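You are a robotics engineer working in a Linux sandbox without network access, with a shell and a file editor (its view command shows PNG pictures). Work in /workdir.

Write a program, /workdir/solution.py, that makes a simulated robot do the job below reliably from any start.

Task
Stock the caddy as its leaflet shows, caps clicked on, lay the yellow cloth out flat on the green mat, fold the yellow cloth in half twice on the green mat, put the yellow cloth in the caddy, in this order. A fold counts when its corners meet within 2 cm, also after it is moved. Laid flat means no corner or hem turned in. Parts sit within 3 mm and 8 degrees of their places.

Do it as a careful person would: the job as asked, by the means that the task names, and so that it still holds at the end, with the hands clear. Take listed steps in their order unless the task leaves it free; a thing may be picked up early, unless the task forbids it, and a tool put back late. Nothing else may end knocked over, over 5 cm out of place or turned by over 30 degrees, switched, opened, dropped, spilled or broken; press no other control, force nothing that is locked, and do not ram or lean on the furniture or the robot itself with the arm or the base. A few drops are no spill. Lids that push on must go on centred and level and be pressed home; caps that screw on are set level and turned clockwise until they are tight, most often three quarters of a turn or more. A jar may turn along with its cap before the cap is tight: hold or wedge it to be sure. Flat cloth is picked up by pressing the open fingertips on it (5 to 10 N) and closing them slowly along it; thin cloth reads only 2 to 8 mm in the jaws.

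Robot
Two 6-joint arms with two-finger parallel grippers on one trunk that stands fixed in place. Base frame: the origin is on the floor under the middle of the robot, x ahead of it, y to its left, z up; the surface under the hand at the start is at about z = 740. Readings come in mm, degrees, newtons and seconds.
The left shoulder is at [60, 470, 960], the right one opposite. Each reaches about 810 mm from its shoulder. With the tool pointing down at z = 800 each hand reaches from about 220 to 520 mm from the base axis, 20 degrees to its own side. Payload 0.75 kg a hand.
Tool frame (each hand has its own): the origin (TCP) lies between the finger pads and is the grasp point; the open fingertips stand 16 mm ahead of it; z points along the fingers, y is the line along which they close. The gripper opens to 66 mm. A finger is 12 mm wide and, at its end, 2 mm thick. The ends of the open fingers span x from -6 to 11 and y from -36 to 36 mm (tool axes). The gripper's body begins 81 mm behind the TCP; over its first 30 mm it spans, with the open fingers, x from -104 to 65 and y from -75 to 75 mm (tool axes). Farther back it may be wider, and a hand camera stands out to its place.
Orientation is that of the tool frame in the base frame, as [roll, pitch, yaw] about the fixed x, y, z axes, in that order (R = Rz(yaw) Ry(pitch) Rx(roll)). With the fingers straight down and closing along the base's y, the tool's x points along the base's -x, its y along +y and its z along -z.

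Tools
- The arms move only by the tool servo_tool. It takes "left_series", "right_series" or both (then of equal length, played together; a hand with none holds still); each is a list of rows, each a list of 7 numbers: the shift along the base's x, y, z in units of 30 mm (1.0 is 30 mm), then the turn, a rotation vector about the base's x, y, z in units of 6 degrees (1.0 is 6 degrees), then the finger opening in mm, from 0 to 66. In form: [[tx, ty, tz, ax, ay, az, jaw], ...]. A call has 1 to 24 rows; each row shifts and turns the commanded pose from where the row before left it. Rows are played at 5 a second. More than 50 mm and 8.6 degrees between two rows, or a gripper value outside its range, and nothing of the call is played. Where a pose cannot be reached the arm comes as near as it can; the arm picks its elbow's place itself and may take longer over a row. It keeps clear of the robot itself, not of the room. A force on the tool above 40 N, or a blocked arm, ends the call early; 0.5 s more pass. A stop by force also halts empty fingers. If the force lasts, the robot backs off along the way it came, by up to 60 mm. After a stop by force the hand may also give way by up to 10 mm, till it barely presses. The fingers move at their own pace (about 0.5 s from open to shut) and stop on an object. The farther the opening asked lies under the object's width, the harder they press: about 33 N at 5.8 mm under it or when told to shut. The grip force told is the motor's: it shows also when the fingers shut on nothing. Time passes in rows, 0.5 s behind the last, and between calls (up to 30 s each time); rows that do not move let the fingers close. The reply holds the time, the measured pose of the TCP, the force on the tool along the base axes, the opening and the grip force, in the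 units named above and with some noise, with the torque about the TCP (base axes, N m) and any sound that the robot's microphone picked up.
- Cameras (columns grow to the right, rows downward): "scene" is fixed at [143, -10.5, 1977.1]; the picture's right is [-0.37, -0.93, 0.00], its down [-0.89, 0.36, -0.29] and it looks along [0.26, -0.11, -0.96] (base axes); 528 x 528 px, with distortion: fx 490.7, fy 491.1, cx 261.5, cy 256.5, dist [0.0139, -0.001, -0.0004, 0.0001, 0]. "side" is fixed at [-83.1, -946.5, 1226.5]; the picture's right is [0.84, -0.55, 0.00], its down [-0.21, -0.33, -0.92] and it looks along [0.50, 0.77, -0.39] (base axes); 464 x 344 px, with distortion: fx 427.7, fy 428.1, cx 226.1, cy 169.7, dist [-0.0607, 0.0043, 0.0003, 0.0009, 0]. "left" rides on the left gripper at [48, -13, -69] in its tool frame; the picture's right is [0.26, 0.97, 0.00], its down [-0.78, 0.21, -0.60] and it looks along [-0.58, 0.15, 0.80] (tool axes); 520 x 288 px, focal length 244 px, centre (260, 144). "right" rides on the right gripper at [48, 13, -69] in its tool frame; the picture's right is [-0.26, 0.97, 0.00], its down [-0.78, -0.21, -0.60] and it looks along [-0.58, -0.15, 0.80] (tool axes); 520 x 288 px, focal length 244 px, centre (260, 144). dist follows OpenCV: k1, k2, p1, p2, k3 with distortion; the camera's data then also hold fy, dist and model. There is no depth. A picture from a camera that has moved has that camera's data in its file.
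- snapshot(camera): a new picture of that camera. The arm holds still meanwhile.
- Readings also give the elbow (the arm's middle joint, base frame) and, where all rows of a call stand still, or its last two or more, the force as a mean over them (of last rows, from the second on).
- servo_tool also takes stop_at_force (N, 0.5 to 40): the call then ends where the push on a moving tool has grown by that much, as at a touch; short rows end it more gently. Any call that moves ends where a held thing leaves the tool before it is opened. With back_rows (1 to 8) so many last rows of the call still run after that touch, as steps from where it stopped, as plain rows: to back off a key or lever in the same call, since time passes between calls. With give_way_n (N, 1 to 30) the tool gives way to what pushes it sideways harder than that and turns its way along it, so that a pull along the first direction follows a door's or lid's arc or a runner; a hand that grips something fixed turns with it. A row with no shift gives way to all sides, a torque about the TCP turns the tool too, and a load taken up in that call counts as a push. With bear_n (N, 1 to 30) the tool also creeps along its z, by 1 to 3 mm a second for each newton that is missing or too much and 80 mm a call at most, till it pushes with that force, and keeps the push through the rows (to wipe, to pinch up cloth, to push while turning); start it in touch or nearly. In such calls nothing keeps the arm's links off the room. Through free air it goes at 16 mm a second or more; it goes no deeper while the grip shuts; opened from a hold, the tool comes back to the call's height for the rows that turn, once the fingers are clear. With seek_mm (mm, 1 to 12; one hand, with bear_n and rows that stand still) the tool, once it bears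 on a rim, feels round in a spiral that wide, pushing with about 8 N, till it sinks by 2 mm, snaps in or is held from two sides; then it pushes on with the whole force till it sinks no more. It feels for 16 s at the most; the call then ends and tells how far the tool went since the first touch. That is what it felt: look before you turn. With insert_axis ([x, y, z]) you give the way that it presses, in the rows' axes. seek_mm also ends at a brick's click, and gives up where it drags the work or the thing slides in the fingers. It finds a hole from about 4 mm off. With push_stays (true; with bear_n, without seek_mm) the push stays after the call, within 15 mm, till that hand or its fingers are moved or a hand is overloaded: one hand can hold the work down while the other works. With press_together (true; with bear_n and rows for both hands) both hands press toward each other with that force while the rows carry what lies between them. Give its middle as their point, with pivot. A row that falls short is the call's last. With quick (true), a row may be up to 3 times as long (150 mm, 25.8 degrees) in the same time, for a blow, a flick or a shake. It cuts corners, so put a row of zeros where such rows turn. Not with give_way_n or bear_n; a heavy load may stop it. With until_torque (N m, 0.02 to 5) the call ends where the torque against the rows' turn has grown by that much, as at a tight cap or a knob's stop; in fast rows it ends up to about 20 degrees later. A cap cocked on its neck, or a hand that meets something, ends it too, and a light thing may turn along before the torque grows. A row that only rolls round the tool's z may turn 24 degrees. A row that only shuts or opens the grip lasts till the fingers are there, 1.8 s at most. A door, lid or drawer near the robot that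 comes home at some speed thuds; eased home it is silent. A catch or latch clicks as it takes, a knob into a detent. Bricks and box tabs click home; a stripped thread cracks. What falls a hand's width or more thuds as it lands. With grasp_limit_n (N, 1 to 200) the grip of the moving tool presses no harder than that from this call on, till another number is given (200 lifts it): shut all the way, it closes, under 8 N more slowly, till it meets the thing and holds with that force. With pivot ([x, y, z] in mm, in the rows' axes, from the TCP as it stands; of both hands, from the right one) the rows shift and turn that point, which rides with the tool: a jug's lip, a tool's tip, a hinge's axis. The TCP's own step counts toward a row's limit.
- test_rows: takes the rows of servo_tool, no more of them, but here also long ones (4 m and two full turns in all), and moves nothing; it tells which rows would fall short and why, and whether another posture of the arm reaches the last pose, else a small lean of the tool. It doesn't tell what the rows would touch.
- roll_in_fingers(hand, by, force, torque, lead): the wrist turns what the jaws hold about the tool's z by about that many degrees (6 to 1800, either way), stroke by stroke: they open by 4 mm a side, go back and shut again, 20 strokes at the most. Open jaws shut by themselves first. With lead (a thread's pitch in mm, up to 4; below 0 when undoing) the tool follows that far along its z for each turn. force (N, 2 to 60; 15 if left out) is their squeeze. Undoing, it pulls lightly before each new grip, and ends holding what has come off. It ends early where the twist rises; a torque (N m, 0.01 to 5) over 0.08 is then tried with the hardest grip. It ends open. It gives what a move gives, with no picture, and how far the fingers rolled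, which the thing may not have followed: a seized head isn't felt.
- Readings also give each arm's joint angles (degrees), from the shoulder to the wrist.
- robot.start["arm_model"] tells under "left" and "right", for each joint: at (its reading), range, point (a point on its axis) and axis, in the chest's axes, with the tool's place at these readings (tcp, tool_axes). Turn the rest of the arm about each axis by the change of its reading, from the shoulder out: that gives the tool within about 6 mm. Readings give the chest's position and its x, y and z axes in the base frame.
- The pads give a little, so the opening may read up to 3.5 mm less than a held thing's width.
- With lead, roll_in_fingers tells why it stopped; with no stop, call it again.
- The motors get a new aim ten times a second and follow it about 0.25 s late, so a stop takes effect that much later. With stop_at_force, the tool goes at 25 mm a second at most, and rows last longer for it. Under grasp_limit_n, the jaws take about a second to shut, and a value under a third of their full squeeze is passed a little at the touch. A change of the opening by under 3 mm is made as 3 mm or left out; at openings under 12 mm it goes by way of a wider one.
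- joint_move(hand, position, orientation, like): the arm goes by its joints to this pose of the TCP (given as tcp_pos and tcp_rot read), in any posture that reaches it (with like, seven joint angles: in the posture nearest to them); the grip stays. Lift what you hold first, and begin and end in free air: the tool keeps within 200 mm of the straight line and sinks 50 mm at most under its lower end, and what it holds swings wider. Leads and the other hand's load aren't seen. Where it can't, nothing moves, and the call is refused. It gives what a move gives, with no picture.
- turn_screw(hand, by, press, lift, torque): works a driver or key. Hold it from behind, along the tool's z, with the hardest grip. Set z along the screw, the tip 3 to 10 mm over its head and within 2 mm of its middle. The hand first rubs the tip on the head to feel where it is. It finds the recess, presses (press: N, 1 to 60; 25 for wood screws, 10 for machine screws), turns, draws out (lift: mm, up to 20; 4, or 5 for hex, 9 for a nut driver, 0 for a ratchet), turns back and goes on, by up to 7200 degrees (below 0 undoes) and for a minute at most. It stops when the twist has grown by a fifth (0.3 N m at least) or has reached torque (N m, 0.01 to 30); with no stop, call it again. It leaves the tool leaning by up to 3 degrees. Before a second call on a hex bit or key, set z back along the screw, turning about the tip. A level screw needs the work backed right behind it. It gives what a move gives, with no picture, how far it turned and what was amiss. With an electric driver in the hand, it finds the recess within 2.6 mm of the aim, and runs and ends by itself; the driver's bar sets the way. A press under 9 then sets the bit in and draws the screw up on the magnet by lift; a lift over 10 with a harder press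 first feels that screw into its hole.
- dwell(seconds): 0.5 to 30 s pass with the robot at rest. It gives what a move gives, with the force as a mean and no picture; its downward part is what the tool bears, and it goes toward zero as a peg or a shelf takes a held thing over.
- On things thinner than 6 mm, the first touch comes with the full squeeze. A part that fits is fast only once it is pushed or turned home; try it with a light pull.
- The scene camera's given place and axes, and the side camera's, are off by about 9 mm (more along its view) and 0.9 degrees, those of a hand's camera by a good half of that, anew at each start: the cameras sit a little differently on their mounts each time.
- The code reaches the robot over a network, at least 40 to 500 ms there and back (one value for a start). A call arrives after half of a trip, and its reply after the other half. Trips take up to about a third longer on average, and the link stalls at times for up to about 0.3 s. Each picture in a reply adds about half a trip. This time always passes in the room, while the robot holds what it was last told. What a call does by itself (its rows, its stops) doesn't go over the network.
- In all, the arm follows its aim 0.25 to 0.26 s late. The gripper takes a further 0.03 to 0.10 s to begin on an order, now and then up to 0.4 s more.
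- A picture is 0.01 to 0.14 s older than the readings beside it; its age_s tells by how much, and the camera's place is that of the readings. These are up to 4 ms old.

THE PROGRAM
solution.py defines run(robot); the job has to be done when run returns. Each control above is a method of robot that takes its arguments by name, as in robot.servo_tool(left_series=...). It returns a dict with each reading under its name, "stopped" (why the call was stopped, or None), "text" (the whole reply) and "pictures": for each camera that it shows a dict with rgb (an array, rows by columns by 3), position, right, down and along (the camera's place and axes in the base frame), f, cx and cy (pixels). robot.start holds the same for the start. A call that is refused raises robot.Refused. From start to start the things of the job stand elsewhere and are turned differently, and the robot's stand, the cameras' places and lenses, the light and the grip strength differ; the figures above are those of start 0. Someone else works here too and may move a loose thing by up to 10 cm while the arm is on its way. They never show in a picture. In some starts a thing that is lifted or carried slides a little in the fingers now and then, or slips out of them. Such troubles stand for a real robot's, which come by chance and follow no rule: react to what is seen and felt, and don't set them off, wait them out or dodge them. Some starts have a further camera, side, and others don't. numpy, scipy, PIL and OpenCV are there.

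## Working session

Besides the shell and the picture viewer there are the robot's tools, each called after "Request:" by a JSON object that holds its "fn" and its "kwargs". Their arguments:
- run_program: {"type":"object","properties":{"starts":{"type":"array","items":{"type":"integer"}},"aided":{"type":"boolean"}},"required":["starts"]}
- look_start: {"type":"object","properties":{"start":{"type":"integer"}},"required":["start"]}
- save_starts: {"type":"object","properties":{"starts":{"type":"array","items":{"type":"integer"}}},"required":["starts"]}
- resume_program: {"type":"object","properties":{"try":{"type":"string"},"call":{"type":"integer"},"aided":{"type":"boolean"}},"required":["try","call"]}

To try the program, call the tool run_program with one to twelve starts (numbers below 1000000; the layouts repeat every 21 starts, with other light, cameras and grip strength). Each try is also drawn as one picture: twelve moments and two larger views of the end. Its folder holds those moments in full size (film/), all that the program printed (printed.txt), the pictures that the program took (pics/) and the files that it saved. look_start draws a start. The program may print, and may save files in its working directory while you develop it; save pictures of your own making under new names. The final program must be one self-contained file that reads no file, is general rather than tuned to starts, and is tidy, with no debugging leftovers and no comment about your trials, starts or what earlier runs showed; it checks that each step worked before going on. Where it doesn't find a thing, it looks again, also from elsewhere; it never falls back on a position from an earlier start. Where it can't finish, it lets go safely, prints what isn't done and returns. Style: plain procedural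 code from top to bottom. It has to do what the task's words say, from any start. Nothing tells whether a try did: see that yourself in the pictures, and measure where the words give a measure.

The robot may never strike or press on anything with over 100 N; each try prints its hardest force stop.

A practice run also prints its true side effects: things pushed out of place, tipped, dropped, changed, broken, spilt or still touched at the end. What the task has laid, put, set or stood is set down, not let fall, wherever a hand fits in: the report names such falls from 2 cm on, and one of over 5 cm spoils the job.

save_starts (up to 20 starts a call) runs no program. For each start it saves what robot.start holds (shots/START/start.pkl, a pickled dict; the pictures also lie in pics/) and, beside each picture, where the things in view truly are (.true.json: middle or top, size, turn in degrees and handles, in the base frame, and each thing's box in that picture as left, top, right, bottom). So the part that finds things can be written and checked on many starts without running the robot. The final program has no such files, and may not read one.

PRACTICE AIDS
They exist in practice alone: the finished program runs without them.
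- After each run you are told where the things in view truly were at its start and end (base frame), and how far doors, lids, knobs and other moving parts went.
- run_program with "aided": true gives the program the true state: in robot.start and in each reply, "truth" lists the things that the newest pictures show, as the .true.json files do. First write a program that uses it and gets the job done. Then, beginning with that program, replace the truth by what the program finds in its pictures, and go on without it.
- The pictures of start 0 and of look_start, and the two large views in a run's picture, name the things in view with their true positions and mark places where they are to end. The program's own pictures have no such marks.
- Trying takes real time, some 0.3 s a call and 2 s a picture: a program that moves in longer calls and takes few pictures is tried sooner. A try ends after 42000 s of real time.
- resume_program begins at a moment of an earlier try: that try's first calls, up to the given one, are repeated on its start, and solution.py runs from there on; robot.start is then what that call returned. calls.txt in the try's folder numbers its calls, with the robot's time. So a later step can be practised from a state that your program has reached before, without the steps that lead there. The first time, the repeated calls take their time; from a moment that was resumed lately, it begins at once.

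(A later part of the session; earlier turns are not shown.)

```bash
cd /workdir && cat src/parts.py src/motion.py src/cam.py
```

```text
# ---------------------------------------------------------------- finding the parts

# Profiles from the foot up: height, radius and the colour above that height. For the flat brush, half its thickness.
PROFILES = {
    "bottle": [(0, 17, "blue"), (28, 17, "pale"), (68, 17, "blue"), (75, 16.5, "blue"), (82, 11, "pale"),
               (86, 11, "pale"), (87, 9, "pale"), (96, 9, "pale"), (97, 6, "pale"), (106, 6, "pale")],
    "tube": [(0, 12, "pale"), (72, 12, "pale"), (73, 11, "pale"), (76, 11, "pale"), (77, 8, "any"), (83, 8, "any")],
    "brush": [(0, 7, "yellow"), (30, 7, "yellow"), (58, 5, "any"), (67, 5, "dark"), (68, 4.2, "dark"), (90, 4.2, "dark")],
    "puffer": [(0, 14, "red"), (26, 14, "red"), (32, 18, "red"), (40, 20.4, "red"), (48, 21, "red"), (57, 19.6, "red"),
               (65, 16, "red"), (71, 11, "red"), (75, 4.5, "dark"), (112, 1.5, "dark")],
    "lid": [(0, 12.3, "green"), (16, 12.3, "green")],
    "cap": [(0, 11, "orange"), (24, 11, "orange")]}
BRUSH_HALF_WIDTH = 12.6
HUES = {"blue": (205, 22, 0.5), "red": (0, 13, 0.6), "orange": (23, 9, 0.45), "yellow": (45, 10, 0.62),
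        "green": (122, 17, 0.45), "cloth": (40, 17, 0.4)}


def colour_map(view, colour):
    """How much each pixel looks like a colour, from 0 to 1."""
    maps = view.setdefault("maps", {})
    if colour not in maps:
        hue, sat, val = hue_sat_val(view)
        level = mat_brightness(view)
        if colour == "mat":
            maps[colour] = mat_colour(view) * (1 - colour_map(view, "green"))
        elif colour == "any":
            maps[colour] = 1 - colour_map(view, "mat")
        elif colour == "pale":
            maps[colour] = ramp(sat, 0.3 + 0.12 * hue_near(hue, 80, 45), 0.2) * ramp(val, 0.5 * level, 0.7 * level)
        elif colour == "dark":
            maps[colour] = ramp(val, 0.75 * level, 0.55 * level) * ramp(sat, 0.55, 0.4)
        else:
            middle, width, least = HUES[colour]
            dim = 0.35 * level if colour == "cloth" else 0.08
            maps[colour] = hue_near(hue, middle, width) * ramp(sat, least - 0.08, least + 0.08) * ramp(val, dim, 1.6 * dim)
    return maps[colour]


def height_of(name):
    return PROFILES[name][-1][0]


def section(name, z):
    """Radius and colour at a height."""
    heights, radii, colours = zip(*PROFILES[name])
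    return np.interp(z, heights, radii), colours[np.searchsorted(heights, z, "right") - 1]


def rings(name, step=4.0):
    """Points on a part's surface in its own frame, ring above ring."""
    heights = np.union1d([row[0] for row in PROFILES[name]], np.arange(0, height_of(name), step))
    round_ = np.array([towards(a) for a in np.arange(0, 360, 7.5)])
    square = round_ / np.linalg.norm(round_, 5, axis=1, keepdims=True)
    radii = [section(name, z)[0] for z in heights]
    return np.array([(square * [r, BRUSH_HALF_WIDTH, 0] if name == "brush" else r * round_) + z * UP
                     for r, z in zip(radii, heights)])


def part_evidence(view, name, feet):
    """For each place of the foot: how far a view speaks for the part standing there, and how much of it is in sight."""
    facing = at((view["t"] - feet).T, np.zeros(len(feet))).T
    facing /= np.maximum(np.linalg.norm(facing, axis=1, keepdims=True), 1e-6)
    across = np.cross(facing, UP)
    total, seen, levels = np.zeros(len(feet)), np.zeros(len(feet)), np.linspace(0.1, 0.92, 7) * height_of(name)
    for z in levels:
        radius, colour = section(name, z)
        like, mat = colour_map(view, colour), colour_map(view, "mat")
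        wide = 1.3 * (BRUSH_HALF_WIDTH if name == "brush" else radius) + 4
        inside = project(view, feet + z * UP + radius * np.array([0.6 * facing + k * across for k in (-0.5, 0.5)]))
        outside = project(view, feet + z * UP + wide * np.array([-across, across]))
        free = sample(view["free"], inside, order=0).mean(0)
        total += free * ((sample(like, inside) - 0.7 * sample(mat, inside)).mean(0)
                         - 0.8 * (sample(like, outside) * sample(view["free"], outside, order=0)).mean(0))
        seen += free
    ground = project(view, feet + 30 * np.array([-across, across, facing]))
    total += 0.25 * seen * (sample(colour_map(view, "mat"), ground).max(0) - 1)
    return total / len(levels), seen / len(levels)


def part_scores(name, views, feet):
    """How well the views together speak for a part at each place of its foot; and the evidence of each view."""
    evidence = np.array([part_evidence(view, name, feet) for view in views])
    return evidence[:, 0].sum(0) / (evidence[:, 1].sum(0) + 0.08 * len(views)), evidence


def search_part(name, views, near, reach):
    """The place near another at which a part's colours fit best, and its score."""
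    for span, step in ((reach, 3), (6, 1)):
        feet = near + grid(*[np.arange(-span, span + 1, step)] * 2, 0)
        scores = part_scores(name, views, feet)[0]
        near = feet[scores.argmax()]
    return near, scores.max()


def silhouette(view, points):
    """Those points of a stack of rings that lie on its outline in a view: their indices, pixels and normals."""
    pixels = project(view, points)
    low = np.clip(pixels.reshape(-1, 2).min(0), -300, 800) - 8
    scaled = np.clip((pixels - low) * 3, 0, 3000)
    mask = np.zeros(tuple(scaled.reshape(-1, 2).max(0)[::-1].astype(int) + 24), np.uint8)
    for pair in zip(scaled, scaled[1:]):
        cv2.fillConvexPoly(mask, cv2.convexHull(np.rint(np.vstack(pair)).astype(np.int32)), 1)
    depth = cv2.distanceTransform(mask, cv2.DIST_L2, 5)
    scaled = scaled.reshape(-1, 2)
    chosen = np.flatnonzero(sample(depth, scaled) < 1.8)
    slope = np.gradient(cv2.GaussianBlur(mask.astype(np.float32), (0, 0), 4))
    normals = -np.c_[sample(slope[1], scaled[chosen]), sample(slope[0], scaled[chosen])]
    normals /= np.maximum(np.linalg.norm(normals, axis=1, keepdims=True), 1e-9)
    _, spread = np.unique(np.rint(scaled[chosen] / 6), axis=0, return_index=True)
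    return chosen[spread], pixels.reshape(-1, 2)[chosen[spread]], normals[spread]


def colour_borders(view, name, pose, own):
    """Points on the near side of a part where one colour meets another: as `silhouette`, with the colour inside."""
    out = []
    for below, above in zip(PROFILES[name], PROFILES[name][1:]):
        if below[2] != above[2] and above[1] > 4.6:
            ring = own[own[:, 0, 2] == above[0]][0]
            placed = ring @ pose[1].T + pose[0]
            outward = np.cross(np.roll(placed, -1, 0) - np.roll(placed, 1, 0), pose[1][:, 2])
            near = np.flatnonzero([unit(n) @ unit(view["t"] - p) > 0.25 for n, p in zip(outward, placed)])
            way, colour = (-1, above[2]) if below[2] in ("pale", "any") else (1, below[2])
            for k in near:
                before, here, after, up = project(view, np.array([placed[k - 1], placed[k], placed[(k + 1) % len(ring)],
                                                                  placed[k] + way * pose[1][:, 2]]))
                normal = unit((after - before)[::-1] * [1, -1])
                out.append((ring[k], here, normal * np.sign(normal @ (up - here)), colour))
    return out


def part_edges(view, name, pose, radius, hidden=None):
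    """Points of a part's edges in its own frame with the pixels found for them and normals; and how many were sought.

    Points between the two heights in `hidden` are left out."""
    own = rings(name)
    chosen, start, normals = silhouette(view, own @ pose[1].T + pose[0])
    sought = [(point, pixel, normal, section(name, point[2])[1])
              for point, pixel, normal in zip(own.reshape(-1, 3)[chosen], start, normals)]
    points, start, normals, colours = map(np.array, zip(*sought, *colour_borders(view, name, pose, own)))
    steps = np.arange(-radius - 2, radius + 2.01, 0.5)
    line = start[:, None] + steps[:, None] * normals[:, None]
    rgb = cv2.GaussianBlur(view["rgb"].astype(np.float32), (0, 0), 0.7)
    profile = np.stack([sample(rgb[..., c], line) for c in range(3)], -1)
    change = np.linalg.norm(profile[:, 5:-3] - profile[:, 3:-5], axis=2)
    like = np.zeros(line.shape[:2])
    for colour in set(colours):
        like[colours == colour] = sample(colour_map(view, colour), line[colours == colour])
    free = sample(view["free"], line, order=0)
    change *= free[:, 8:] * free[:, :-8]
    steps = steps[4:-4]
    strength = change * (0.1 + like[:, :-8]) * (1.25 - like[:, 8:]) * np.exp(-0.7 * (steps / radius)**2)
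    row, best = np.arange(len(points)), np.clip(strength.argmax(1), 1, len(steps) - 2)
    before, peak, after = change[row, best - 1], change[row, best], change[row, best + 1]
    offset = steps[best] + 0.5 * np.clip(0.5 * (before - after) / np.minimum(before - 2 * peak + after, -1e-6), -1, 1)
    in_sight = free[:, free.shape[1] // 2] > 0
    if hidden:
        in_sight &= (points[:, 2] < hidden[0]) | (points[:, 2] > hidden[1])
    found = (strength[row, best] > 3) & in_sight
    return (points[found], (start + offset[:, None] * normals)[found], normals[found]), in_sight.sum()


def fit_part(name, views, pose_for, spread, start, radii=(6, 4, 2.5)):
    """Fits the numbers that `pose_for` turns into a pose. Returns them and the share of the outline that agrees."""
    x = np.array(start, float)

    def errors(x):
        p, R = pose_for(x)
        return np.concatenate([edge_errors(view, e[0] @ R.T + p, *e[1:]) for view, (e, _) in zip(views, edges)])

    for radius in radii:
        edges = [part_edges(view, name, pose_for(x), radius) for view in views]
        x = least_squares(lambda x: np.r_[softened(errors(x), radius / 4), (x - start) / spread], x, x_scale=spread).x
    return x, (np.abs(errors(x)) < 1.3).sum() / max(sum(count for _, count in edges), 25)


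def standing(x):
    return at(x, TABLE), turn([0, 0, x[2]])


def fit_standing(name, views, foot):
    """Place and yaw of a part that stands near `foot`, and how well that fits."""
    fits = [fit_part(name, views, standing, np.array([8, 8, 40.0]), [foot[0], foot[1], yaw])
            for yaw in (np.arange(-75, 90, 30) if name == "brush" else [0])]
    return max(fits, key=lambda fit: fit[1])


def find_part(name, views):
    """Where on the mat a part stands, or None. Its colours suggest places, and its outline decides between them."""
    x, y, _ = S["caddy"]
    feet = grid(np.arange(S["front"] + 14, x + 160, 6), np.arange(y - 300, y + 480, 6), TABLE)
    feet = feet[(np.abs(to_caddy(feet)[:, :2]) > CADDY_HIGH[:2] + 5).any(1)]
    (scores, evidence), highest, best = part_scores(name, views, feet), 0.7, None
    for _ in range(3):
        i = scores.argmax()
        speaks, seen = evidence[:, :, i].T
        clearest = [views[k] for k in np.argsort(-seen - 0.3 * speaks)[:3] if seen[k] > 0.3]
        if clearest and scores[i] > max(0.15, highest - 1):
            foot, score = search_part(name, views, feet[i], 0)
            place, fit = fit_standing(name, clearest, foot)
            dbg("seen", name, place, round(score, 2), round(fit, 2))
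            if fit > 0.4 and score + fit > highest:
                highest, best = score + fit, at(place, TABLE)
        scores[np.linalg.norm(feet - feet[i], axis=1) < 35] = -1
    return best
# ---------------------------------------------------------------- moving the arms

PLAY = np.array([0.05, 0.55, 0.45, 0.15, 0.15, 0.0])  # how far each joint trails its command through friction
STIFFNESS = np.array([5.0, 5, 4, 2.5, 2, 2.5])  # N m for each degree that a joint is held back


class Stuck(Exception):
    """The step at hand cannot be carried on."""


def call(tool, **arguments):
    try:
        reply = getattr(S["robot"], tool)(**arguments)
    except S["robot"].Refused as refusal:
        raise Stuck(f"{tool} was refused: {refusal}")
    if "time" in reply:
        S["reading"] = reply
    return reply


def reading(hand, name):
    return S["reading"][f"{hand}_{name}"]


def read_joints(hand):
    mirror = 1 if hand == "right" else -1
    return np.delete(reading(hand, "joint angles"), 2) * np.array([mirror, 1, 1, mirror, 1, mirror])


def tool_pose(hand):
    """Where the tool truly is: the readings with the calibration applied."""
    q, model = read_joints(hand), S["model"][hand]
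    p, R = chain(hand, q + model[:6])[2]
    return p + model[6:9] + reading(hand, "tcp_pos") - chain(hand, q)[2][0], R


def true_joints(hand):
    return joints_at(hand, tool_pose(hand), read_joints(hand))


def joints_at(hand, pose, near=None):
    return joints_for(hand, (pose[0] - S["model"][hand][6:9], pose[1]), near)


def wrist_span(hand, pose):
    return np.linalg.norm(pose[0] - HAND_LENGTH * pose[1][:, 2] - SHOULDER[hand] - S["model"][hand][6:9])


def reachable(hand, pose):
    return within_limits(hand, joints_at(hand, pose))


def command_for(hand, q):
    """The pose to ask for so that the joints stand at q, against their friction and the push that is wanted."""
    axes, points, (tcp, _) = chain(hand, q)
    give = np.cross(axes, tcp - points) @ S["push"][hand] / 1000 / STIFFNESS
    return chain(hand, q - S["model"][hand][:6] + PLAY * S["play"][hand] + give)[2]


def rows_for(hand, joints, push=None):
    """Rows that lead a hand from where it is through these joint angles, building up a push (N) on the way."""
    q, rows = true_joints(hand), []
    last = command_for(hand, q)
    pushes = np.linspace(S["push"][hand], np.zeros(3) if push is None else push, len(joints) + 1)[1:]
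    for goal, S["push"][hand] in zip(joints, pushes):
        S["play"][hand] = np.clip(S["play"][hand] + (goal - q) / 0.15, -1, 1)
        q, pose = goal, command_for(hand, goal)
        rows.append(np.r_[(pose[0] - last[0]) / 30, turn_vector(pose[1] @ last[1].T) / 6, S["jaw"][hand]])
        last = pose
    return np.array(rows)


def send(rows, **options):
    """Plays rows for one hand or both. True if all of them ran."""
    count = len(next(iter(rows.values())))
    split = {hand: [] for hand in rows}
    for i in range(count):
        parts = max(int(max(np.linalg.norm(r[i, :3]) * 30 / 49, np.linalg.norm(r[i, 3:6]) * 6 / 8.4)) + 1
                    for r in rows.values())
        for hand, r in rows.items():
            split[hand] += [[float(v) for v in (*(r[i, :6] / parts), r[i, 6])]] * parts
    for first in range(0, len(next(iter(split.values()))), 24):
        series = {hand + "_series": r[first:first + 24] for hand, r in split.items()}
        reply = call("servo_tool", **series, **options)
        S["sounds"] += " ".join(str(value) for key, value in reply.items() if "sound" in key or "heard" in key)
        if reply["stopped"] or any("out of reach" in key for key in reply):
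            dbg("STOP", reply["stopped"], [(k, v) for k, v in reply.items() if "out of reach" in k])
            for hand in rows:
                S["play"][hand], S["push"][hand] = np.zeros(6), np.zeros(3)
            return False
    return True


def steps_between(a, b, step):
    turned = np.linalg.norm(turn_vector(b[1] @ a[1].T))
    return int(max(np.linalg.norm(b[0] - a[0]) / step, turned / min(7.0, step / 3))) + 1


def follow(paths, step=38.0, jaws=None, rest=0, push=None, **options):
    """Moves hands in straight lines through their lists of poses, in time with each other, then rests for some rows."""
    S["jaw"].update(jaws or {})
    last = {hand: tool_pose(hand) for hand in paths}
    joints = {hand: [true_joints(hand)] for hand in paths}
    for goals in zip(*paths.values()):
        goals = dict(zip(paths, goals))
        count = max(steps_between(last[hand], goals[hand], step) for hand in paths)
        for hand in paths:
            for k in range(1, count + 1):
                joints[hand].append(joints_at(hand, blend(last[hand], goals[hand], k / count), joints[hand][-1]))
        last = goals
    return send({hand: rows_for(hand, q[1:] + q[-1:] * rest, push) for hand, q in joints.items()}, **options)


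def go(hand, *poses, jaw=None, **options):
    return follow({hand: poses}, jaws=None if jaw is None else {hand: jaw}, **options)


def sweep(goals):
    """Moves hands by their joints, straight from where these stand to where they must. True if all rows ran."""
    ends = {hand: (true_joints(hand), joints_at(hand, pose)) for hand, pose in goals.items()}
    count = 1
    for hand, (a, b) in ends.items():
        way = [chain(hand, a + (b - a) * s)[2] for s in np.linspace(0, 1, 7)]
        count = max(count, int(6 * max(max(np.linalg.norm(v[0] - u[0]) / 44,
                                           np.linalg.norm(turn_vector(v[1] @ u[1].T)) / 7.8)
                                       for u, v in zip(way, way[1:]))) + 1)
    shares = np.arange(1, count + 1)[:, None] / count
    return send({hand: rows_for(hand, a + (b - a) * shares) for hand, (a, b) in ends.items()})


def swing(goals, jaw=None):
    """Moves hands through free air by their joints, which also unwinds the wrists. True if they have got there."""
    def astray(hand):
        return np.abs(true_joints(hand) - joints_at(hand, goals[hand])).max()

    if jaw is not None:
        S["jaw"].update({hand: jaw for hand in goals})
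    if goals and not sweep(goals):
        for hand in [*goals, *goals]:
            if astray(hand) > 4:
                sweep({hand: goals[hand]})
    for hand in goals:
        if astray(hand) > 25:
            q = joints_at(hand, goals[hand]) - S["model"][hand][:6]
            p, R = chain(hand, q)[2]
            mirror = 1 if hand == "right" else -1
            like = np.insert(q * np.array([mirror, 1, 1, mirror, 1, mirror]), 2, 0.0)
            try:
                call("joint_move", hand=hand, position=p.tolist(), like=like.tolist(),
                     orientation=Rotation.from_matrix(R).as_euler("xyz", degrees=True).tolist())
            except Stuck:
                return False
    return all(astray(hand) < 8 for hand in goals)


def press(hands, force):
    """Has hands that touch something bear straight down on it with this force, without sliding."""
    return send({hand: rows_for(hand, [true_joints(hand)] * 3, -force * UP) for hand in hands})


def still(hands, jaws, **options):
    """Rows that only work the fingers, one for each opening in `jaws`."""
    for hand in hands:
        S["jaw"][hand] = jaws[-1]
    return send({hand: np.c_[np.zeros((len(jaws), 6)), jaws] for hand in hands}, **options)


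def shifted(pose, by):
    return pose[0] + by, pose[1]


def pose_with(point, place, R):
    """The pose that brings a point given in the tool's frame to a place."""
    return place - R @ point, R

# ---------------------------------------------------------------- cameras and outlines

def project(view, points):
    """Pixels (column, row) of points; those behind the camera go far off the picture."""
    c = (points - view["t"]) @ view["R"]
    depth = c[..., 2:]
    xy = np.where(depth > 5, c[..., :2] / np.maximum(depth, 5), 50.0)
    r2 = np.minimum((xy**2).sum(-1, keepdims=True), 1.5)
    return xy * (1 + view["k"][0] * r2 + view["k"][1] * r2**2) * view["f"] + view["centre"]


def sample(image, pixels, outside=0.0, order=1):
    return ndimage.map_coordinates(image, [pixels[..., 1], pixels[..., 0]], order=order, cval=outside)


def raw_view(name, picture):
    """A picture with its camera as the robot reports it."""
    u, _, v = np.linalg.svd(np.array([picture["right"], picture["down"], picture["along"]], float).T)
    return {"name": name, "rgb": picture["rgb"], "R": u @ v, "t": np.array(picture["position"], float),
            "f": np.array([picture["f"], picture.get("fy", picture["f"])], float),
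            "centre": np.array([picture["cx"], picture["cy"]]) - 0.5, "k": list(picture.get("dist", [0, 0]))[:2],
            "free": np.ones(picture["rgb"].shape[:2], np.float32)}


def nudged(view, x):
    """The view with its camera turned (x[:3]) and shifted (x[3:6]) in its own axes."""
    return dict(view, R=view["R"] @ turn(x[:3]), t=view["t"] + view["R"] @ x[3:6])


def line_samples(a, b, outward, step):
    """Rows of (point, tangent, outward direction) along a straight edge."""
    count = max(2, int(np.linalg.norm(b - a) / step))
    points = a + ((np.arange(count) + 0.5) / count)[:, None] * (b - a)
    return np.c_[points, np.tile(np.r_[unit(b - a), outward], (count, 1))]


def box_outline(low, high, eye, step):
    """Samples of those edges of an upright box that form its outline seen from `eye`."""
    ends, out = np.array([low, high], float), []
    for along in range(3):
        i, j = (along + 1) % 3, (along + 2) % 3
        for si in (0, 1):
            for sj in (0, 1):
                if ((eye[i] > ends[si, i]) == si) == ((eye[j] > ends[sj, j]) == sj):
                    continue
                a, outward = ends[0].copy(), np.zeros(3)
                a[i], a[j] = ends[si, i], ends[sj, j]
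                outward[i], outward[j] = 2 * si - 1, 2 * sj - 1
                b = a.copy()
                b[along] = ends[1, along]
                out.append(line_samples(a, b, outward, step))
    return np.vstack(out)


def find_edges(view, image, samples, radius, least):
    """Searches across each sample for the place where `image` rises outwards.

    Returns the pixels found, the outline's normals and which samples found an edge."""
    points = samples[:, :3]
    start = project(view, points)
    along = project(view, points + 0.5 * samples[:, 3:6]) - start
    along /= np.maximum(np.linalg.norm(along, axis=1, keepdims=True), 1e-9)
    normal = along[:, ::-1] * [1, -1]
    normal *= np.sign(((project(view, points + 0.5 * samples[:, 6:9]) - start) * normal).sum(1))[:, None]
    steps = np.arange(-radius - 1, radius + 1.01, 0.5)
    line = start[:, None] + steps[:, None] * normal[:, None]
    profile = sum(sample(image, line + k * along[:, None], np.nan) for k in (-1, 0, 1)) / 3
    free = sample(view["free"], line, order=0)
    rise = np.nan_to_num(profile[:, 2:] - profile[:, :-2]) * free[:, 1:-1]
    steps = steps[1:-1]
    row = np.arange(len(points))
    best = np.clip((rise * np.exp(-0.7 * (steps / radius)**2)).argmax(1), 1, len(steps) - 2)
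    before, peak, after = rise[row, best - 1], rise[row, best], rise[row, best + 1]
    offset = steps[best] + 0.5 * np.clip(0.5 * (before - after) / np.minimum(before - 2 * peak + after, -1e-6), -1, 1)
    found = (peak > least) & (free[:, len(steps) // 2 + 1] > 0) & (peak >= before) & (peak >= after)
    return start + offset[:, None] * normal, normal, found


def edge_errors(view, points, pixels, normals):
    return ((project(view, points) - pixels) * normals).sum(1)
```

```bash
cd /workdir && cat src/stock.py
```

```text
# ---------------------------------------------------------------- stocking the caddy

HOLES = {"bottle": (101.5, 69.5), "tube": (101.5, 21.7), "brush": (101.5, -20), "puffer": (101.5, -67.3)}
CLOSES = {"lid": "tube", "cap": "bottle"}
SEAT_HEIGHT = {"bottle": 4, "tube": 4, "brush": 4, "puffer": 4, "lid": 76, "cap": 90}  # of the foot, over the mat
ENTRY_HEIGHT = {"bottle": 26, "tube": 26, "brush": 26, "puffer": 26, "lid": 87, "cap": 110}
GRIP_HEIGHT = {"bottle": 60, "tube": 60, "brush": 62, "puffer": 50, "lid": 10, "cap": 12}
GRIP_FORCE = {"bottle": 25, "tube": 20, "brush": 25, "puffer": 28, "lid": 28, "cap": 28}
SQUEEZED = {"puffer": (31, 72)}  # heights between which the grip changes a part's outline
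PAD = np.array([4.0, 0, 8])  # the middle of the pads, in the tool's frame
CARRY_HEIGHT = 122.0
EARLY = 6.5  # a part that stops so far above its seat's mouth hangs lower in the fingers than it looked
PART_VIEWS = {"right": [((380, -430, 1020), 0, -20), ((360, -240, 1020), 20, -22), ((350, -100, 985), 50, -8)],
              "left": [((335, 90, 1010), -45, -22)]}


def seat_of(name):
    return from_caddy(np.array([*HOLES[CLOSES.get(name, name)], SEAT_HEIGHT[name]], float))


def grip_width(name, across=0):
    if name == "brush":
        return 2 * (section(name, 50)[0] if across else BRUSH_HALF_WIDTH)
    return 2 * section(name, GRIP_HEIGHT[name])[0]


def gripper_pieces(opening):
    """Points all over each finger and each block of the gripper's body, in the tool's frame."""
    fingers = [np.array([[x, side * (opening / 2 + share * min(2 + 0.48 * d, 23)), TIP - d] for d in range(0, 85, 4)
                         for x in np.linspace(max(-0.42 * d, -29), min(10 + 0.27 * d, 27), 3 + d // 10)
                         for share in (0.1, 1)]) for side in (-1, 1)]
    blocks = [(np.linspace(-32, 22, 5), np.linspace(-76, 76, 13), (-68, -97)),
              (np.linspace(35, 66, 3), np.linspace(-5, 28, 3), (-66, -90)),
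              (np.linspace(-106, -40, 5), np.linspace(-48, 48, 7), (-92, -135))]
    return fingers + [np.vstack([grid(xs, ys, z) for z in zs]) for xs, ys, zs in blocks]


def clearance(points, but=None):
    """The least distance from these points to the caddy, its leaflet and the parts."""
    local = to_caddy(points)
    outside, inside = np.max(np.abs(local) - CADDY_HIGH, 1), np.min(TRAY_HALF - np.abs(local - TRAY_MIDDLE)[:, :2], 1)
    gaps = [np.maximum(outside, inside), S["leaflet"] + 0.3 * local[:, 2] - points[:, 0]]
    for name, foot in [*S["feet"].items(), *((name, seat_of(name)) for name in S["seated"])]:
        if name not in (but, CLOSES.get(but)):
            heights, radii, _ = zip(*PROFILES[name])
            z = points[:, 2] - foot[2]
            radius = BRUSH_HALF_WIDTH if name == "brush" else np.interp(z, heights, radii)
            gaps.append(np.maximum(np.linalg.norm((points - foot)[:, :2], axis=1) - radius, z - heights[-1]))
    return np.min(gaps)


def strain(hand, pose):
    """How awkward a pose is for an arm: 0 when easy, over 100 when out of the question."""
    q, span = joints_at(hand, pose), wrist_span(hand, pose)
    return (200 * (not within_limits(hand, q) or span > 594) + max(0, span - 560) / 4 + max(0, 30 - abs(q[4]))
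            + max(0, abs(q[3]) - 40) / 4 + max(0, abs(q[5]) - 110) / 4)


def would_reach(hand, poses):
    last, rows = tool_pose(hand), []
    for pose in poses:
        rows.append([*((pose[0] - last[0]) / 30).tolist(), *(turn_vector(pose[1] @ last[1].T) / 6).tolist(), OPEN])
        last = pose
    return not any("fall short" in key for key in call("test_rows", **{hand + "_series": rows}))


def grip_pose(name, foot, azimuth, lean):
    return pose_with(PAD, foot + GRIP_HEIGHT[name] * UP, tool_frame(azimuth, lean))


def grip_cost(name, foot, azimuth, lean, opening, rise):
    pose = grip_pose(name, foot, azimuth, lean)
    points = np.vstack(gripper_pieces(opening)) @ pose[1].T + pose[0]
    to_heap = np.linalg.norm(points[points[:, 2] < TABLE + 35, None, :2] - S["heap"][:, :2], axis=2)
    return (max(strain("right", pose), strain("right", shifted(pose, rise * UP)))
            + 4 * max(0, 7 - clearance(points, name)) + max(0, 12 - np.min(to_heap, initial=99))
            + abs(wrap(azimuth - radial("right", foot))) / 40)


def plan_grips(name, foot, yaw):
    """Ways to carry a part to its seat, best first: lean, azimuth at the pick, azimuth at the seat, width held."""
    seat, plans = seat_of(name), []
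    for lean in (0, 8, 14, 20, 26, 32, 38, 44):
        if name == "brush":
            pairs = [(yaw + k + flip, S["caddy"][2] + k, grip_width(name, k)) for k in (0, 90, -90) for flip in (-180, 0, 180)]
        else:
            azimuth = min(range(-45, 91, 15), key=lambda a: grip_cost(name, seat, a, lean, grip_width(name) + 6, 50))
            pairs = [(a, azimuth, grip_width(name)) for a in radial("right", foot) + np.arange(-90, 91, 15)]
        plans += [(grip_cost(name, foot, pick, lean, width + 16, CARRY_HEIGHT) + abs(lean - 18) / 6
                   + grip_cost(name, seat, place, lean, width + 6, 50), lean, pick, place, width)
                  for pick, place, width in pairs]
    dbg("plans", [np.round(p, 1).tolist() for p in sorted(plans)[:2]])
    return [plan[1:] for plan in sorted(plans) if plan[0] < 200]


def note_heap(views):
    """Notes where on the mat the crumpled cloth lies."""
    places = grid(np.arange(250, 720, 10), S["caddy"][1] + np.arange(-200, 520, 10), TABLE + 4)
    free = np.array([sample(view["free"], project(view, places), order=0) for view in views])
    cloth = np.array([sample(colour_map(view, "cloth"), project(view, places)) for view in views])
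    S["heap"] = places[(cloth * free).sum(0) > 0.75 * free.sum(0) + 0.2]


def note_parts(views):
    feet = {name: find_part(name, views) for name in PROFILES if name not in S["seated"]}
    S["feet"] = {name: foot for name, foot in feet.items() if foot is not None}
    note_heap(views)


def survey(hand, aside=0.0):
    return [look_from(hand, (np.add(place, (0, aside, 0)), tool_frame(azimuth, lean)))
            for place, azimuth, lean in PART_VIEWS[hand]]


def look_round(attempt):
    """Finds anew the parts that are still on the mat, from other places with each attempt."""
    views = []
    for hand in ("right", "left"):
        views += survey(hand, (40.0, 0.0, -60.0)[attempt % 3])
        swing({hand: PARKED[hand]})
    note_parts(views + [look("scene")])


def rise(hand, z):
    pose = tool_pose(hand)
    if pose[0][2] < z:
        go(hand, (at(pose[0], z), pose[1]))


def descend(hand, pose, stages):
    """Comes down on a pose in stages, each of which puts right what the last one missed."""
    for height in stages:
        if not go(hand, shifted(pose, height * UP), step=26):
            return False
    return True


def pick_part(name, attempt):
    """Takes a standing part. Returns its pose in the tool's frame and the yaw it is to get, or None."""
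    foot = S["feet"][name]
    middle = foot + height_of(name) / 2 * UP
    azimuth, least = radial("right", foot) + (0, 30, -30)[attempt % 3], max(0.38 - 0.04 * attempt, 0.26)
    first = look_from("right", viewpoint("right", middle, azimuth, 5, 200, 890))
    by_colour, score = search_part(name, [first], foot, 15)
    x, fit = max((fit_standing(name, [first], start) for start in (foot, by_colour)), key=lambda found: found[1])
    dbg("first", name, x, round(score, 2), round(fit, 2))
    if score < 0.25 or fit < least:
        return None
    foot = S["feet"][name] = at(x, TABLE)
    for lean, azimuth, place, width in plan_grips(name, foot, x[2])[:8]:
        grip = grip_pose(name, foot, azimuth, lean)
        above = shifted(grip, (height_of(name) + 32 - GRIP_HEIGHT[name]) * UP)
        high = at(grip[0], max(890, above[0][2])), grip[1]
        if would_reach("right", [high, grip]):
            break
    else:
        return None
    swing({"right": high})
    go("right", above, above)
    second = look("right")
    (x2, fit), yaw = fit_part(name, [second], standing, np.array([8, 8, 10.0]), x, (14, 8, 4, 2.5)), x[2]
    x = fit_part(name, [first, second], standing, np.array([8, 8, 10.0]), x2, (4, 2.5))[0]
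    dbg("second", x2, round(fit, 2), x, lean, round(azimuth), place)
    if fit < least:
        return None
    if name == "brush":
        azimuth += x[2] - yaw
    grip = grip_pose(name, at(x, TABLE), azimuth, lean)
    S["jaw"]["right"] = min(width + 16, OPEN)
    if not descend("right", grip, (30, 12, 0)):
        return None
    dbg("off", tool_pose("right")[0] - grip[0])
    still(["right"], [0], grasp_limit_n=GRIP_FORCE[name])
    dbg("width", reading("right", "gripper_width"), reading("right", "grasp_force"))
    if abs(reading("right", "gripper_width") - width + 1.5) > 7:
        still(["right"], [min(width + 16, OPEN)])
        return None
    p, R = tool_pose("right")
    yaw = x[2] if name == "brush" else azimuth
    held = (at(x, TABLE) - p) @ R * [1, 0, 1], R.T @ turn([0, 0, yaw])
    return held, yaw + place - azimuth - S["caddy"][2]


def tool_for(held, foot, yaw):
    return pose_with(held[0], foot, turn([0, 0, yaw]) @ held[1].T)


def held_pose(held):
    p, R = tool_pose("right")
    return p + R @ held[0], R @ held[1]


def blanked(view, pieces, margin):
    """The view with these convex pieces, each a set of points, left out."""
    hidden = np.zeros(view["free"].shape, np.uint8)
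    for points in pieces:
        cv2.fillConvexPoly(hidden, cv2.convexHull(np.clip(project(view, points), -3000, 3000).astype(np.int32)), 1)
    return dict(view, free=view["free"] * (1 - cv2.dilate(hidden, np.ones((2 * margin + 1,) * 2, np.uint8))))


def without(view, poses):
    """The view with these parts, given with their poses, left out."""
    stacks = [rings(name, 20) @ R.T + p for name, (p, R) in poses.items()]
    return blanked(view, [np.vstack(pair) for stack in stacks for pair in zip(stack, stack[1:])], 3)


def without_gripper(view, hand, margin):
    if view["name"] == hand:
        return view
    p, R = tool_pose(hand)
    return blanked(view, [points @ R.T + p for points in gripper_pieces(reading(hand, "gripper_width"))], margin)


def in_front(view, pose, but=None):
    """The poses of the seated parts that are nearer to the camera than a pose."""
    poses = {name: (seat_of(name), turn([0, 0, S["caddy"][2]])) for name in S["seated"] if name != but}
    distance = np.linalg.norm((pose[0] - view["t"])[:2])
    return {name: other for name, other in poses.items()
            if np.linalg.norm((other[0] - view["t"])[:2]) < distance - 20 or CLOSES.get(name, "") == but}


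def hole_rims():
    """Samples of the rims of the rack's empty holes, in the caddy's frame."""
    out = [np.zeros((0, 9))]
    for name in set(HOLES) - set(S["seated"]):
        corners = rings(name)[0] + 0.5 * np.array([towards(a) for a in np.arange(0, 360, 7.5)])
        if name == "brush":
            corners = np.array([[7.5, 13.5, 0], [-7.5, 13.5, 0], [-7.5, -13.5, 0], [7.5, -13.5, 0]])
        corners = corners[::2 if name != "brush" else 1] + at(HOLES[name], RACK_HIGH[2])
        out += [line_samples(a, b, np.cross(unit(b - a), UP), 2.5) for a, b in zip(corners, np.roll(corners, -1, 0))]
    return np.vstack(out)


def sunk(pose):
    """The heights on a part that the rack hides."""
    return -1, TABLE + RACK_HIGH[2] + 2 - pose[0][2]


def rack_edges(view, radius):
    """Edges of the caddy, of its empty holes and of the parts that stand in it, all placed in the room."""
    upright = turn([0, 0, S["caddy"][2]])
    seated = {name: (seat_of(name), upright) for name in S["seated"]}
    bare = without(view, seated)
    points, pixels, normals = caddy_edges(bare, radius)
    edges = [(from_caddy(points), pixels, normals)]
    rims = hole_rims()
    rims = np.c_[from_caddy(rims[:, :3]), rims[:, 3:6] @ upright.T, rims[:, 6:] @ upright.T]
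    if len(rims):
        pixels, normals, found = find_edges(bare, np.minimum(brightness(view), 90), rims, radius, 5)
        edges.append((rims[found, :3], pixels[found], normals[found]))
    for name, pose in seated.items():
        points, pixels, normals = part_edges(without(view, in_front(view, pose, name)), name, pose, radius,
                                             sunk(pose))[0]
        edges.append((points @ upright.T + pose[0], pixels, normals))
    return [np.vstack(column) for column in zip(*edges)]


def sight(name, held):
    """Sees the held part and the rack with both hands' cameras, and notes if the caddy has crept.

    Returns how the part lies in the fingers; the same with the arm's own error added, to steer by; and how much of the
    part's outline agrees."""
    still(["right"], [0])
    views, (p, R) = [look(hand) for hand in HANDS], tool_pose("right")
    grip = held[0] + held[1][:, 2] * GRIP_HEIGHT[name]

    def in_tool(x):
        turned = turn([x[15], x[16], 0]) @ held[1] @ turn([0, 0, x[17]])
        return grip + x[12:15] - turned[:, 2] * GRIP_HEIGHT[name], turned

    def scene(x):
        fitted = [dict(view, R=view["R"] @ turn(y[:3]), t=view["t"] + y[3:] - at(x[18:], 0))
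                  for view, y in zip(views, (x[:6], x[6:12]))]
        swivel = fitted[1]["R"] @ views[1]["R"].T
        foot, axes = in_tool(x)
        return fitted, (fitted[1]["t"] + swivel @ (p + R @ foot - views[1]["t"]), swivel @ R @ axes)

    def errors(x):
        fitted, (foot, axes) = scene(x)
        return (np.concatenate([edge_errors(view, *edges) for view, edges in zip(fitted, rack)]),
                np.concatenate([edge_errors(view, e[0] @ axes.T + foot, *e[1:]) for view, (e, _) in zip(fitted, part)]))

    start = x = np.r_[S.get("drift", np.zeros(12)), np.zeros(8)]
    drift = 1.0 if "drift" in S else 3.0
    spread = np.r_[[0.3] * 3, [2 * drift] * 3, [0.2] * 3, [drift] * 3, 2, 0.7, 3, 1.5, 4, 2.5, 1, 1]
    for radius in (10, 6, 4, 2.5, 2.5):
        fitted, pose = scene(x)
        rack = [rack_edges(without(without_gripper(view, "right", 4), {name: pose}), radius) for view in fitted]
        part = [part_edges(without(without_gripper(view, "right", 0), in_front(view, pose)), name, pose, radius, hidden)
                for view, hidden in zip(fitted, (sunk(pose), SQUEEZED.get(name, sunk(pose))))]
        x = least_squares(lambda x: np.r_[0.5 * softened(np.concatenate(errors(x)), radius / 4), (x - start) / spread],
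                          x, x_scale=spread, max_nfev=8).x
    fit = (np.abs(errors(x)[1]) < 1.3).sum() / max(sum(count for _, count in part), 25)
    S["drift"], S["caddy"] = x[:12] * np.repeat([0, 1, 0, 1], 3), S["caddy"] + at(x[18:], 0)
    foot, axes = scene(np.r_[x[:18], 0, 0])[1]
    dbg("sight", x, round(fit, 2), [len(e[0]) for e in rack], [len(e[0][0]) for e in part], name,
        "EST", foot + axes[:, 2] * height_of(name) / 2 - seat_of(name) - height_of(name) / 2 * UP, round(tilt(axes)), "TRUE", true_off(name))
    return in_tool(x), ((foot - p) @ R, R.T @ axes), fit


def tilt(axes):
    return np.degrees(np.arccos(min(axes[2, 2], 1.0)))


def caddy_agreement(view):
    """The share of the caddy's visible outline that is found where the caddy is thought to be."""
    view = without(without_gripper(view, "right", 5), {name: standing([*seat_of(name)[:2], 0]) for name in S["seated"]})
    fitted, edges = fitted_to_caddy(view, (8, 4, 2.5), (0.4, 0.4, 0.4, 3, 3, 3))
    outline = from_caddy(box_outline(CADDY_LOW, CADDY_HIGH, to_caddy(view["t"]), 6)[:, :3])
    moved = np.linalg.norm(fitted["t"] - view["t"])
    share = len(edges[0]) / max(sample(view["free"], project(fitted, outline), order=0).sum(), 20)
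    dbg("caddy agrees", round(share, 2), round(moved, 1))
    return share if moved < 9 else 0


def find_caddy(hand):
    """Finds the caddy anew after it has been moved."""
    middle = from_caddy(np.zeros(3))
    views = [without_gripper(look_from(hand, viewpoint(hand, middle, radial(hand, middle) + azimuth, 10, 450)), "right", 5)
             for azimuth in (-15, 5)]
    caddy = max((search_caddy(view, S["caddy"], 120) for view in views), key=lambda found: found[1])[0]
    for radius in (12, 8, 4, 2.5):
        edges = [caddy_edges(view, radius, caddy) for view in views]
        caddy = least_squares(lambda x: softened(np.concatenate(
            [edge_errors(view, from_caddy(e[0], x), *e[1:]) for view, e in zip(views, edges)] + [0.01 * (x - caddy)]),
            radius / 4), caddy).x
    dbg("caddy", S["caddy"], "->", caddy)
    S["caddy"] = caddy


def watch(name):
    """Brings the left hand's camera to bear on a part's seat, making sure of the caddy's place."""
    for attempt in range(2):
        target = at(seat_of(name), TABLE + 0.5 * ENTRY_HEIGHT[name] + 20)
        view = look_from("left", viewpoint("left", target, radial("left", target) + 7, 24, 320, 920))
        if attempt or caddy_agreement(view) > 0.4:
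            return
        find_caddy("left")


def mouth_of(name):
    """The mouth of a part's seat, and axes there: outwards from the shoulder, leftwards and up."""
    mouth = at(seat_of(name), TABLE + ENTRY_HEIGHT[name])
    return mouth, turn([0, 0, radial("right", mouth)])


def off_mouth(name, steer):
    mouth, axes = mouth_of(name)
    dbg("   at", (held_pose(steer)[0] - mouth) @ axes, reading("right", "contact_force"), S["sounds"])
    return (held_pose(steer)[0] - mouth) @ axes


def lead_foot(name, steer, *offsets, step=9):
    """Shifts the tool so that the held part's foot passes through these offsets from the mouth of its seat."""
    now, axes = off_mouth(name, steer), mouth_of(name)[1]
    go("right", *[shifted(tool_pose("right"), axes @ (offset - now)) for offset in np.array(offsets)], step=step, rest=1)
    return off_mouth(name, steer)


def upright_at(name, held, yaw, offset):
    mouth, axes = mouth_of(name)
    return tool_for(held, mouth + axes @ offset, yaw + S["caddy"][2])


def insert(name, steer, yaw):
    """Lowers the part into its seat until it bears there. False if it has met the rim instead.

    A part for the rack lands a little short and slides outwards until it sinks in; a cap comes straight down."""
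    depth, short = ENTRY_HEIGHT[name] - SEAT_HEIGHT[name], 0 if name in CLOSES else -2.5
    S["sounds"] = ""
    lead_foot(name, steer, (short - 2, -1, 6))
    for _ in range(3):
        off = lead_foot(name, steer, (short, 0, 2))
        if off[2] > EARLY:
            return False
        if abs(off[0] - short) < 1.6 and abs(off[1]) < 0.7:
            break
    off = lead_foot(name, steer, (short, 0, -2), (short / 2, 0, -3.5), (0, 0, -5))
    if off[2] > -3:
        off = lead_foot(name, steer, (0, -1.5, -3), (0, 1.5, -3), (0, 0, -3.5))
    if off[2] > -3:
        return False
    for height in (-0.6 * depth, -depth, -depth):
        if off[2] > 2 - depth:
            go("right", upright_at(name, steer, yaw, (0, 0, height)), step=9, rest=1)
            off = off_mouth(name, steer)
    if name in CLOSES and off[2] > 5 - depth:
        off = lead_foot(name, steer, *[(*(4 * towards(a)[:2]), off[2]) for a in range(0, 361, 60)], (0, 0, off[2] - 2))
    return off[2] < (6 if name in CLOSES else 10) - depth and press(["right"], 4)


def press_until_snap(pose):
    """Bears down harder and harder until something snaps, or the tool sinks well below a pose. True if it has snapped."""
    for force in (12, 19, 26, 32):
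        if "snap" not in S["sounds"] and tool_pose("right")[0][2] > pose[0][2] - 4:
            press(["right"], force)
            dbg("   press", force, tool_pose("right")[0] - pose[0], reading("right", "contact_force"), S["sounds"], true_off(S["name"]))
    press(["right"], 0)
    return "snap" in S["sounds"]


def click_on(name, held):
    """Presses home a cap or lid that sits on its neck: as it is held, and if it slides in the grip, with the fingertips.

    True if it has snapped on; otherwise it is taken again."""
    grip = tool_pose("right")
    on_top = pose_with(np.array([9, 0, TIP]), held_pose(held)[0] + (height_of(name) - 4) * UP, grip[1])
    S["name"] = name  # dev
    if press_until_snap(grip):
        return True
    release(name)
    still(["right"], [0])
    if descend("right", on_top, (22, 5)) and press_until_snap(on_top):
        return True
    go("right", shifted(tool_pose("right"), 25 * UP))
    still(["right"], [grip_width(name) + 16])
    descend("right", grip, (22, 0))
    still(["right"], [0], grasp_limit_n=GRIP_FORCE[name])
    return False


def is_seated(name, steer):
    foot, axes = held_pose(steer)
    off = foot - seat_of(name)
    return np.linalg.norm(off[:2]) < 5.5 and off[2] < 11 and tilt(axes) < 8


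def seat_part(name, held, yaw):
    """Brings the held part over its seat and sets it in. Returns how it lies in the fingers, and True if it is in."""
    go("right", upright_at(name, held, yaw, (-45, -20, CARRY_HEIGHT - ENTRY_HEIGHT[name])), step=30)
    watch(name)
    steer, aims = held, [(0, 0), (0, 0), (0, -2), (0, 2), (2, 0), (-2, 0), (1, -3.5), (1, 3.5)]
    for attempt in range(11):
        if reading("right", "gripper_width") < 4 or not aims:
            break
        off = off_mouth(name, steer)
        if off[2] < 10:
            lead_foot(name, steer, (*off[:2], 20), step=20)
            watch(name)
        go("right", *[upright_at(name, steer, yaw, offset) for offset in ((-26, -12, 26), (-10, -5, 13))], step=20)
        held, steer, fit = sight(name, held)
        if fit < 0.35 - 0.01 * attempt or off_mouth(name, steer)[2] < 6 or tilt(held_pose(steer)[1]) > 3.5 + attempt / 3:
            continue
        aim = mouth_of(name)[1] @ at(aims.pop(0), 0) @ tool_pose("right")[1]
        if not insert(name, (steer[0] - aim, steer[1]), yaw):
            if off_mouth(name, steer)[2] > EARLY:
                held = held[0] - EARLY * held[1][:, 2], held[1]
            continue
        if name in CLOSES:
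            seated = click_on(name, held)
        else:
            press(["right"], 0)
            held, steer, fit = sight(name, held)
            seated = fit > 0.3 and is_seated(name, steer)
        if seated:
            return held, True
    return held, False


def carry_height(held):
    go("right", shifted(tool_pose("right"), (TABLE + CARRY_HEIGHT - held_pose(held)[0][2]) * UP), step=30)


def release(name):
    still(["right"], [min(max(reading("right", "gripper_width"), grip_width(name)) + 12, OPEN)])
    go("right", shifted(tool_pose("right"), (height_of(name) - GRIP_HEIGHT[name] + 35) * UP), step=20)


def set_part(name, held, yaw):
    """Carries the held part to its seat and sets it in. If it will not go in, it is stood back where it was."""
    foot, axes = held_pose(held)
    S["feet"].pop(name)
    carry_height(held)
    held, seated = seat_part(name, held, yaw)
    if seated:
        release(name)
        S["seated"].append(name)
    elif reading("right", "gripper_width") > 4:
        swing({"left": PARKED["left"]})
        carry_height(held)
        pose = tool_for(held, at(foot, TABLE), heading(axes[:, 0]))
        descend("right", pose, (CARRY_HEIGHT, 30, 10, 0))
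        release(name)
    return seated


def stock(name):
    for attempt in range(6):
        rise("right", 890)
        if attempt or name not in S["feet"]:
            look_round(attempt)
        got = name in S["feet"] and pick_part(name, attempt)
        done = got and set_part(name, *got)
        swing({"left": PARKED["left"]})
        if done:
            return
    raise Stuck(f"the {name} could not be put in its place")
```

```bash
cd /workdir && cat offl.py t82.py exp/g1.py exp/g3.py b.sh ed.py | head -300; ls runs | tail -20
```

```text
# offline helpers: load the source modules without a robot
from dev import *
import os
def dbg(*a):
    if not QUIET: print(*a)
QUIET=True
for m in ('kin','cam','motion','calib','survey','parts','stock','cloth','fold','main'):
    if os.path.exists(f'/workdir/src/{m}.py'): exec(open(f'/workdir/src/{m}.py').read())
class FakeRobot:
    Refused=RuntimeError
    def __init__(s,start): s.start=start
    def snapshot(s,camera): return {'pictures':{camera:s.pic}}
def view_of(p):
    S['reading']=p['read'];S['robot'].pic=p
    v=look(p['cam']);v['n']=p['n'];v['truth']=p.get('truth');return v
def fresh(run):
    L=load(run);begin(FakeRobot(L[0][3]));return L
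def dots(im,px,c=(255,0,255),r=1):
    for u in np.reshape(px,(-1,2)):
        if abs(u).max()<2000: cv2.circle(im,(int(u[0]*16),int(u[1]*16)),int(r*16),c,-1,cv2.LINE_AA,4)
    return im
def views_of(run,cams=None,a=0,b=1e9):
    L=fresh(run);st=[]
    with open(run+'/state.pkl','rb') as f:
        while True:
            try: st.append(pickle.load(f))
            except EOFError: break
    rb=S['robot'];S.update(st[-1][1][0]);S['robot']=rb
    return [view_of(p) for p in pics(run,cams) if a<=p['n']<=b and p['read'] is not None],st[-1][1][1]

def on_plane(view, pixels, z):
    d = rays(view, pixels)
    return view["t"] + d * (z - view["t"][2]) / np.minimum(d[..., 2:], -1e-3)

def rays(view, pixels):
    seen = (np.asarray(pixels, float) - view["centre"]) / view["f"]
    xy = seen
    for _ in range(4):
        r2 = (xy**2).sum(-1, keepdims=True)
        xy = seen / (1 + view["k"][0] * r2 + view["k"][1] * r2**2)
    d = np.concatenate([xy, np.ones_like(xy[..., :1])], -1) @ view["R"].T
    return d / np.linalg.norm(d, axis=-1, keepdims=True)


from offl import *
import sys
ims=[];lab=[]
for a in sys.argv[1:]:
    run,n=a.split('@');n=int(n)
    P=[p for p in pics('runs/'+run,['left','right']) if n-2<=p['n']<=n]
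    p=P[-1]
    ims.append(cv2.resize(p['rgb'][20:260,130:430],None,fx=1.6,fy=1.6,interpolation=cv2.INTER_CUBIC));lab.append(a)
montage(ims,'v/a.jpg',cols=3,labels=lab)
NAMES=dict(bottle='blue spray bottle',tube='swab tube',brush='yellow dusting brush',puffer='red air puffer',cap='orange spray cap',lid='green swab lid')
KNOWN={}
def remember():
    for t in LOG.truth or []: KNOWN[t['name']]=t
def true_off(name):
    t,c=true(NAMES[name]),true('white cleaning')
    if t and c: return (np.array(t['centre'])-c['centre'])[:2]-HOLES[CLOSES.get(name,name)],t['centre'][2]-height_of(name)/2-740-SEAT_HEIGHT[name],t.get('tilt')
def W(p):
    return from_caddy(np.array(p,float)-at(KNOWN['c0'],TABLE),KNOWN.get('caddy0'))
def report(tag):
    remember(); c=KNOWN.get('yellow cloth')
    if c and 'c0' in KNOWN: dbg(tag,W(c['own_corners']).round().astype(int).tolist(),c['lies_open'],c['top_z'],[reading(h,'gripper_width') for h in HANDS])
    else: dbg(tag,[[0,0,740]],0,740)
def shots():
    look('scene')
    try: look('side')
    except Stuck: pass
def setup(robot):
    begin(robot); remember(); prepare(); remember()
    if 'white cleaning caddy' in KNOWN: KNOWN['c0']=KNOWN['white cleaning caddy']['centre'][:2]; KNOWN['caddy0']=S['caddy'].copy()
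def run(robot):
    setup(robot)
    S.update(until=1450)
    for name in PROFILES:
        try: stock(name)
        except Stuck as e: print(e)
        dbg("DONE", name, true_off(name))
    rise("right", 930); print('stocked',S['seated'])
    try: stow_cloth(); print('stowed')
    except Stuck as e: print(e)
    draw_back(); shots(); report('END')
#!/bin/sh
# b.sh exp/x.py : library + experiment -> solution.py
cd /workdir; L=""; for m in kin cam motion calib survey parts stock cloth fold main; do [ -f src/$m.py ] && L="$L src/$m.py"; done
python3 build.py $L "$@"
python3 lint.py
def sub(p,a,b,n=1):
    s=open(p).read(); assert s.count(a)>=1,(p,a[:50]); open(p,'w').write(s.replace(a,b) if n==0 else s.replace(a,b,n))
def between(p,a,b,new):
    s=open(p).read(); i=s.index(a); j=s.index(b,i) if b else len(s); open(p,'w').write(s[:i]+new+s[j:])
054_start83
055_start83
056_start83
057_start83
058_start3
059_start64
060_start64
061_start64
062_start101
062_start102
062_start84
062_start85
062_start87
062_start89
062_start92
062_start93
062_start95
062_start96
062_start97
062_start98
```

```bash
cd /workdir && head -60 runs/062_start92/printed.txt | cut -c1-260; ls runs/062_start92 runs/062_start92/pics | head -40; cat dev.py | head -80; grep -h "scene" runs/062_*/printed.txt runs/054_*/printed.txt runs/053_*/printed.txt| cut -c1-200
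```

```text
[165 200s] the brush could not be put in its place
[299 351s] stocked ['bottle', 'tube', 'puffer', 'lid', 'cap']
[350 426s] the cloth is nowhere to be seen
runs/062_start92:
calls.txt
dbg.txt
film
film.png
log.pkl
pics
printed.txt
solution.py
state.pkl

runs/062_start92/pics:
000_left.json
000_left.png
000_right.json
000_right.png
000_scene.json
000_scene.png
000_side.json
000_side.png
002_scene.json
002_scene.png
004_right.json
004_right.png
006_right.json
006_right.png
009_right.json
009_right.png
011_right.json
011_right.png
013_right.json
013_right.png
016_right.json
016_right.png
018_right.json
018_right.png
021_right.json
021_right.png
023_right.json
023_right.png
import pickle,glob,numpy as np,cv2
np.set_printoptions(precision=2,suppress=True,linewidth=200)
def rundir(n):
    return glob.glob('/workdir/runs/%03d_*'%int(n))[0] if str(n).isdigit() else n
def load(n):
    out=[]
    with open(rundir(n)+'/log.pkl','rb') as f:
        while True:
            try: out.append(pickle.load(f))
            except Exception: break
    return out
def pics(n,cam=None):
    out=[];last=None
    for i,name,kw,rep in load(n):
        if 'time' in rep: last=rep
        for c,p in (rep.get('pictures') or {}).items():
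            if cam is None or c in cam:
                p=dict(p);p['n']=i;p['cam']=c;p['read']=last;p['truth']=rep.get('truth');out.append(p)
    return out
def montage(ims,path,cols=3,scale=1,labels=None):
    o=[]
    h=max(i.shape[0] for i in ims);w=max(i.shape[1] for i in ims)
    for k,im in enumerate(ims):
        if im.ndim==2: im=np.dstack([im]*3)
        b=np.zeros((h,w,3),np.uint8);b[:im.shape[0],:im.shape[1]]=im
        b=cv2.resize(b,None,fx=scale,fy=scale,interpolation=cv2.INTER_CUBIC if scale>1 else cv2.INTER_AREA)
        b=np.ascontiguousarray(b[:,:,::-1])
        if labels: cv2.putText(b,str(labels[k]),(4,18),0,0.6,(255,0,255),2)
        o.append(b)
    while len(o)%cols:o.append(np.zeros_like(o[0]))
    cv2.imwrite(path,np.vstack([np.hstack(o[i:i+cols]) for i in range(0,len(o),cols)]),[cv2.IMWRITE_JPEG_QUALITY,92])
def up(p):
    return np.ascontiguousarray(p['rgb'][::-1,::-1]) if p['cam'] in('left','right') else p['rgb'].copy()
def tr(p,name):
    for t in (p.get('truth') or []):
        if name in t['name']: return t
```

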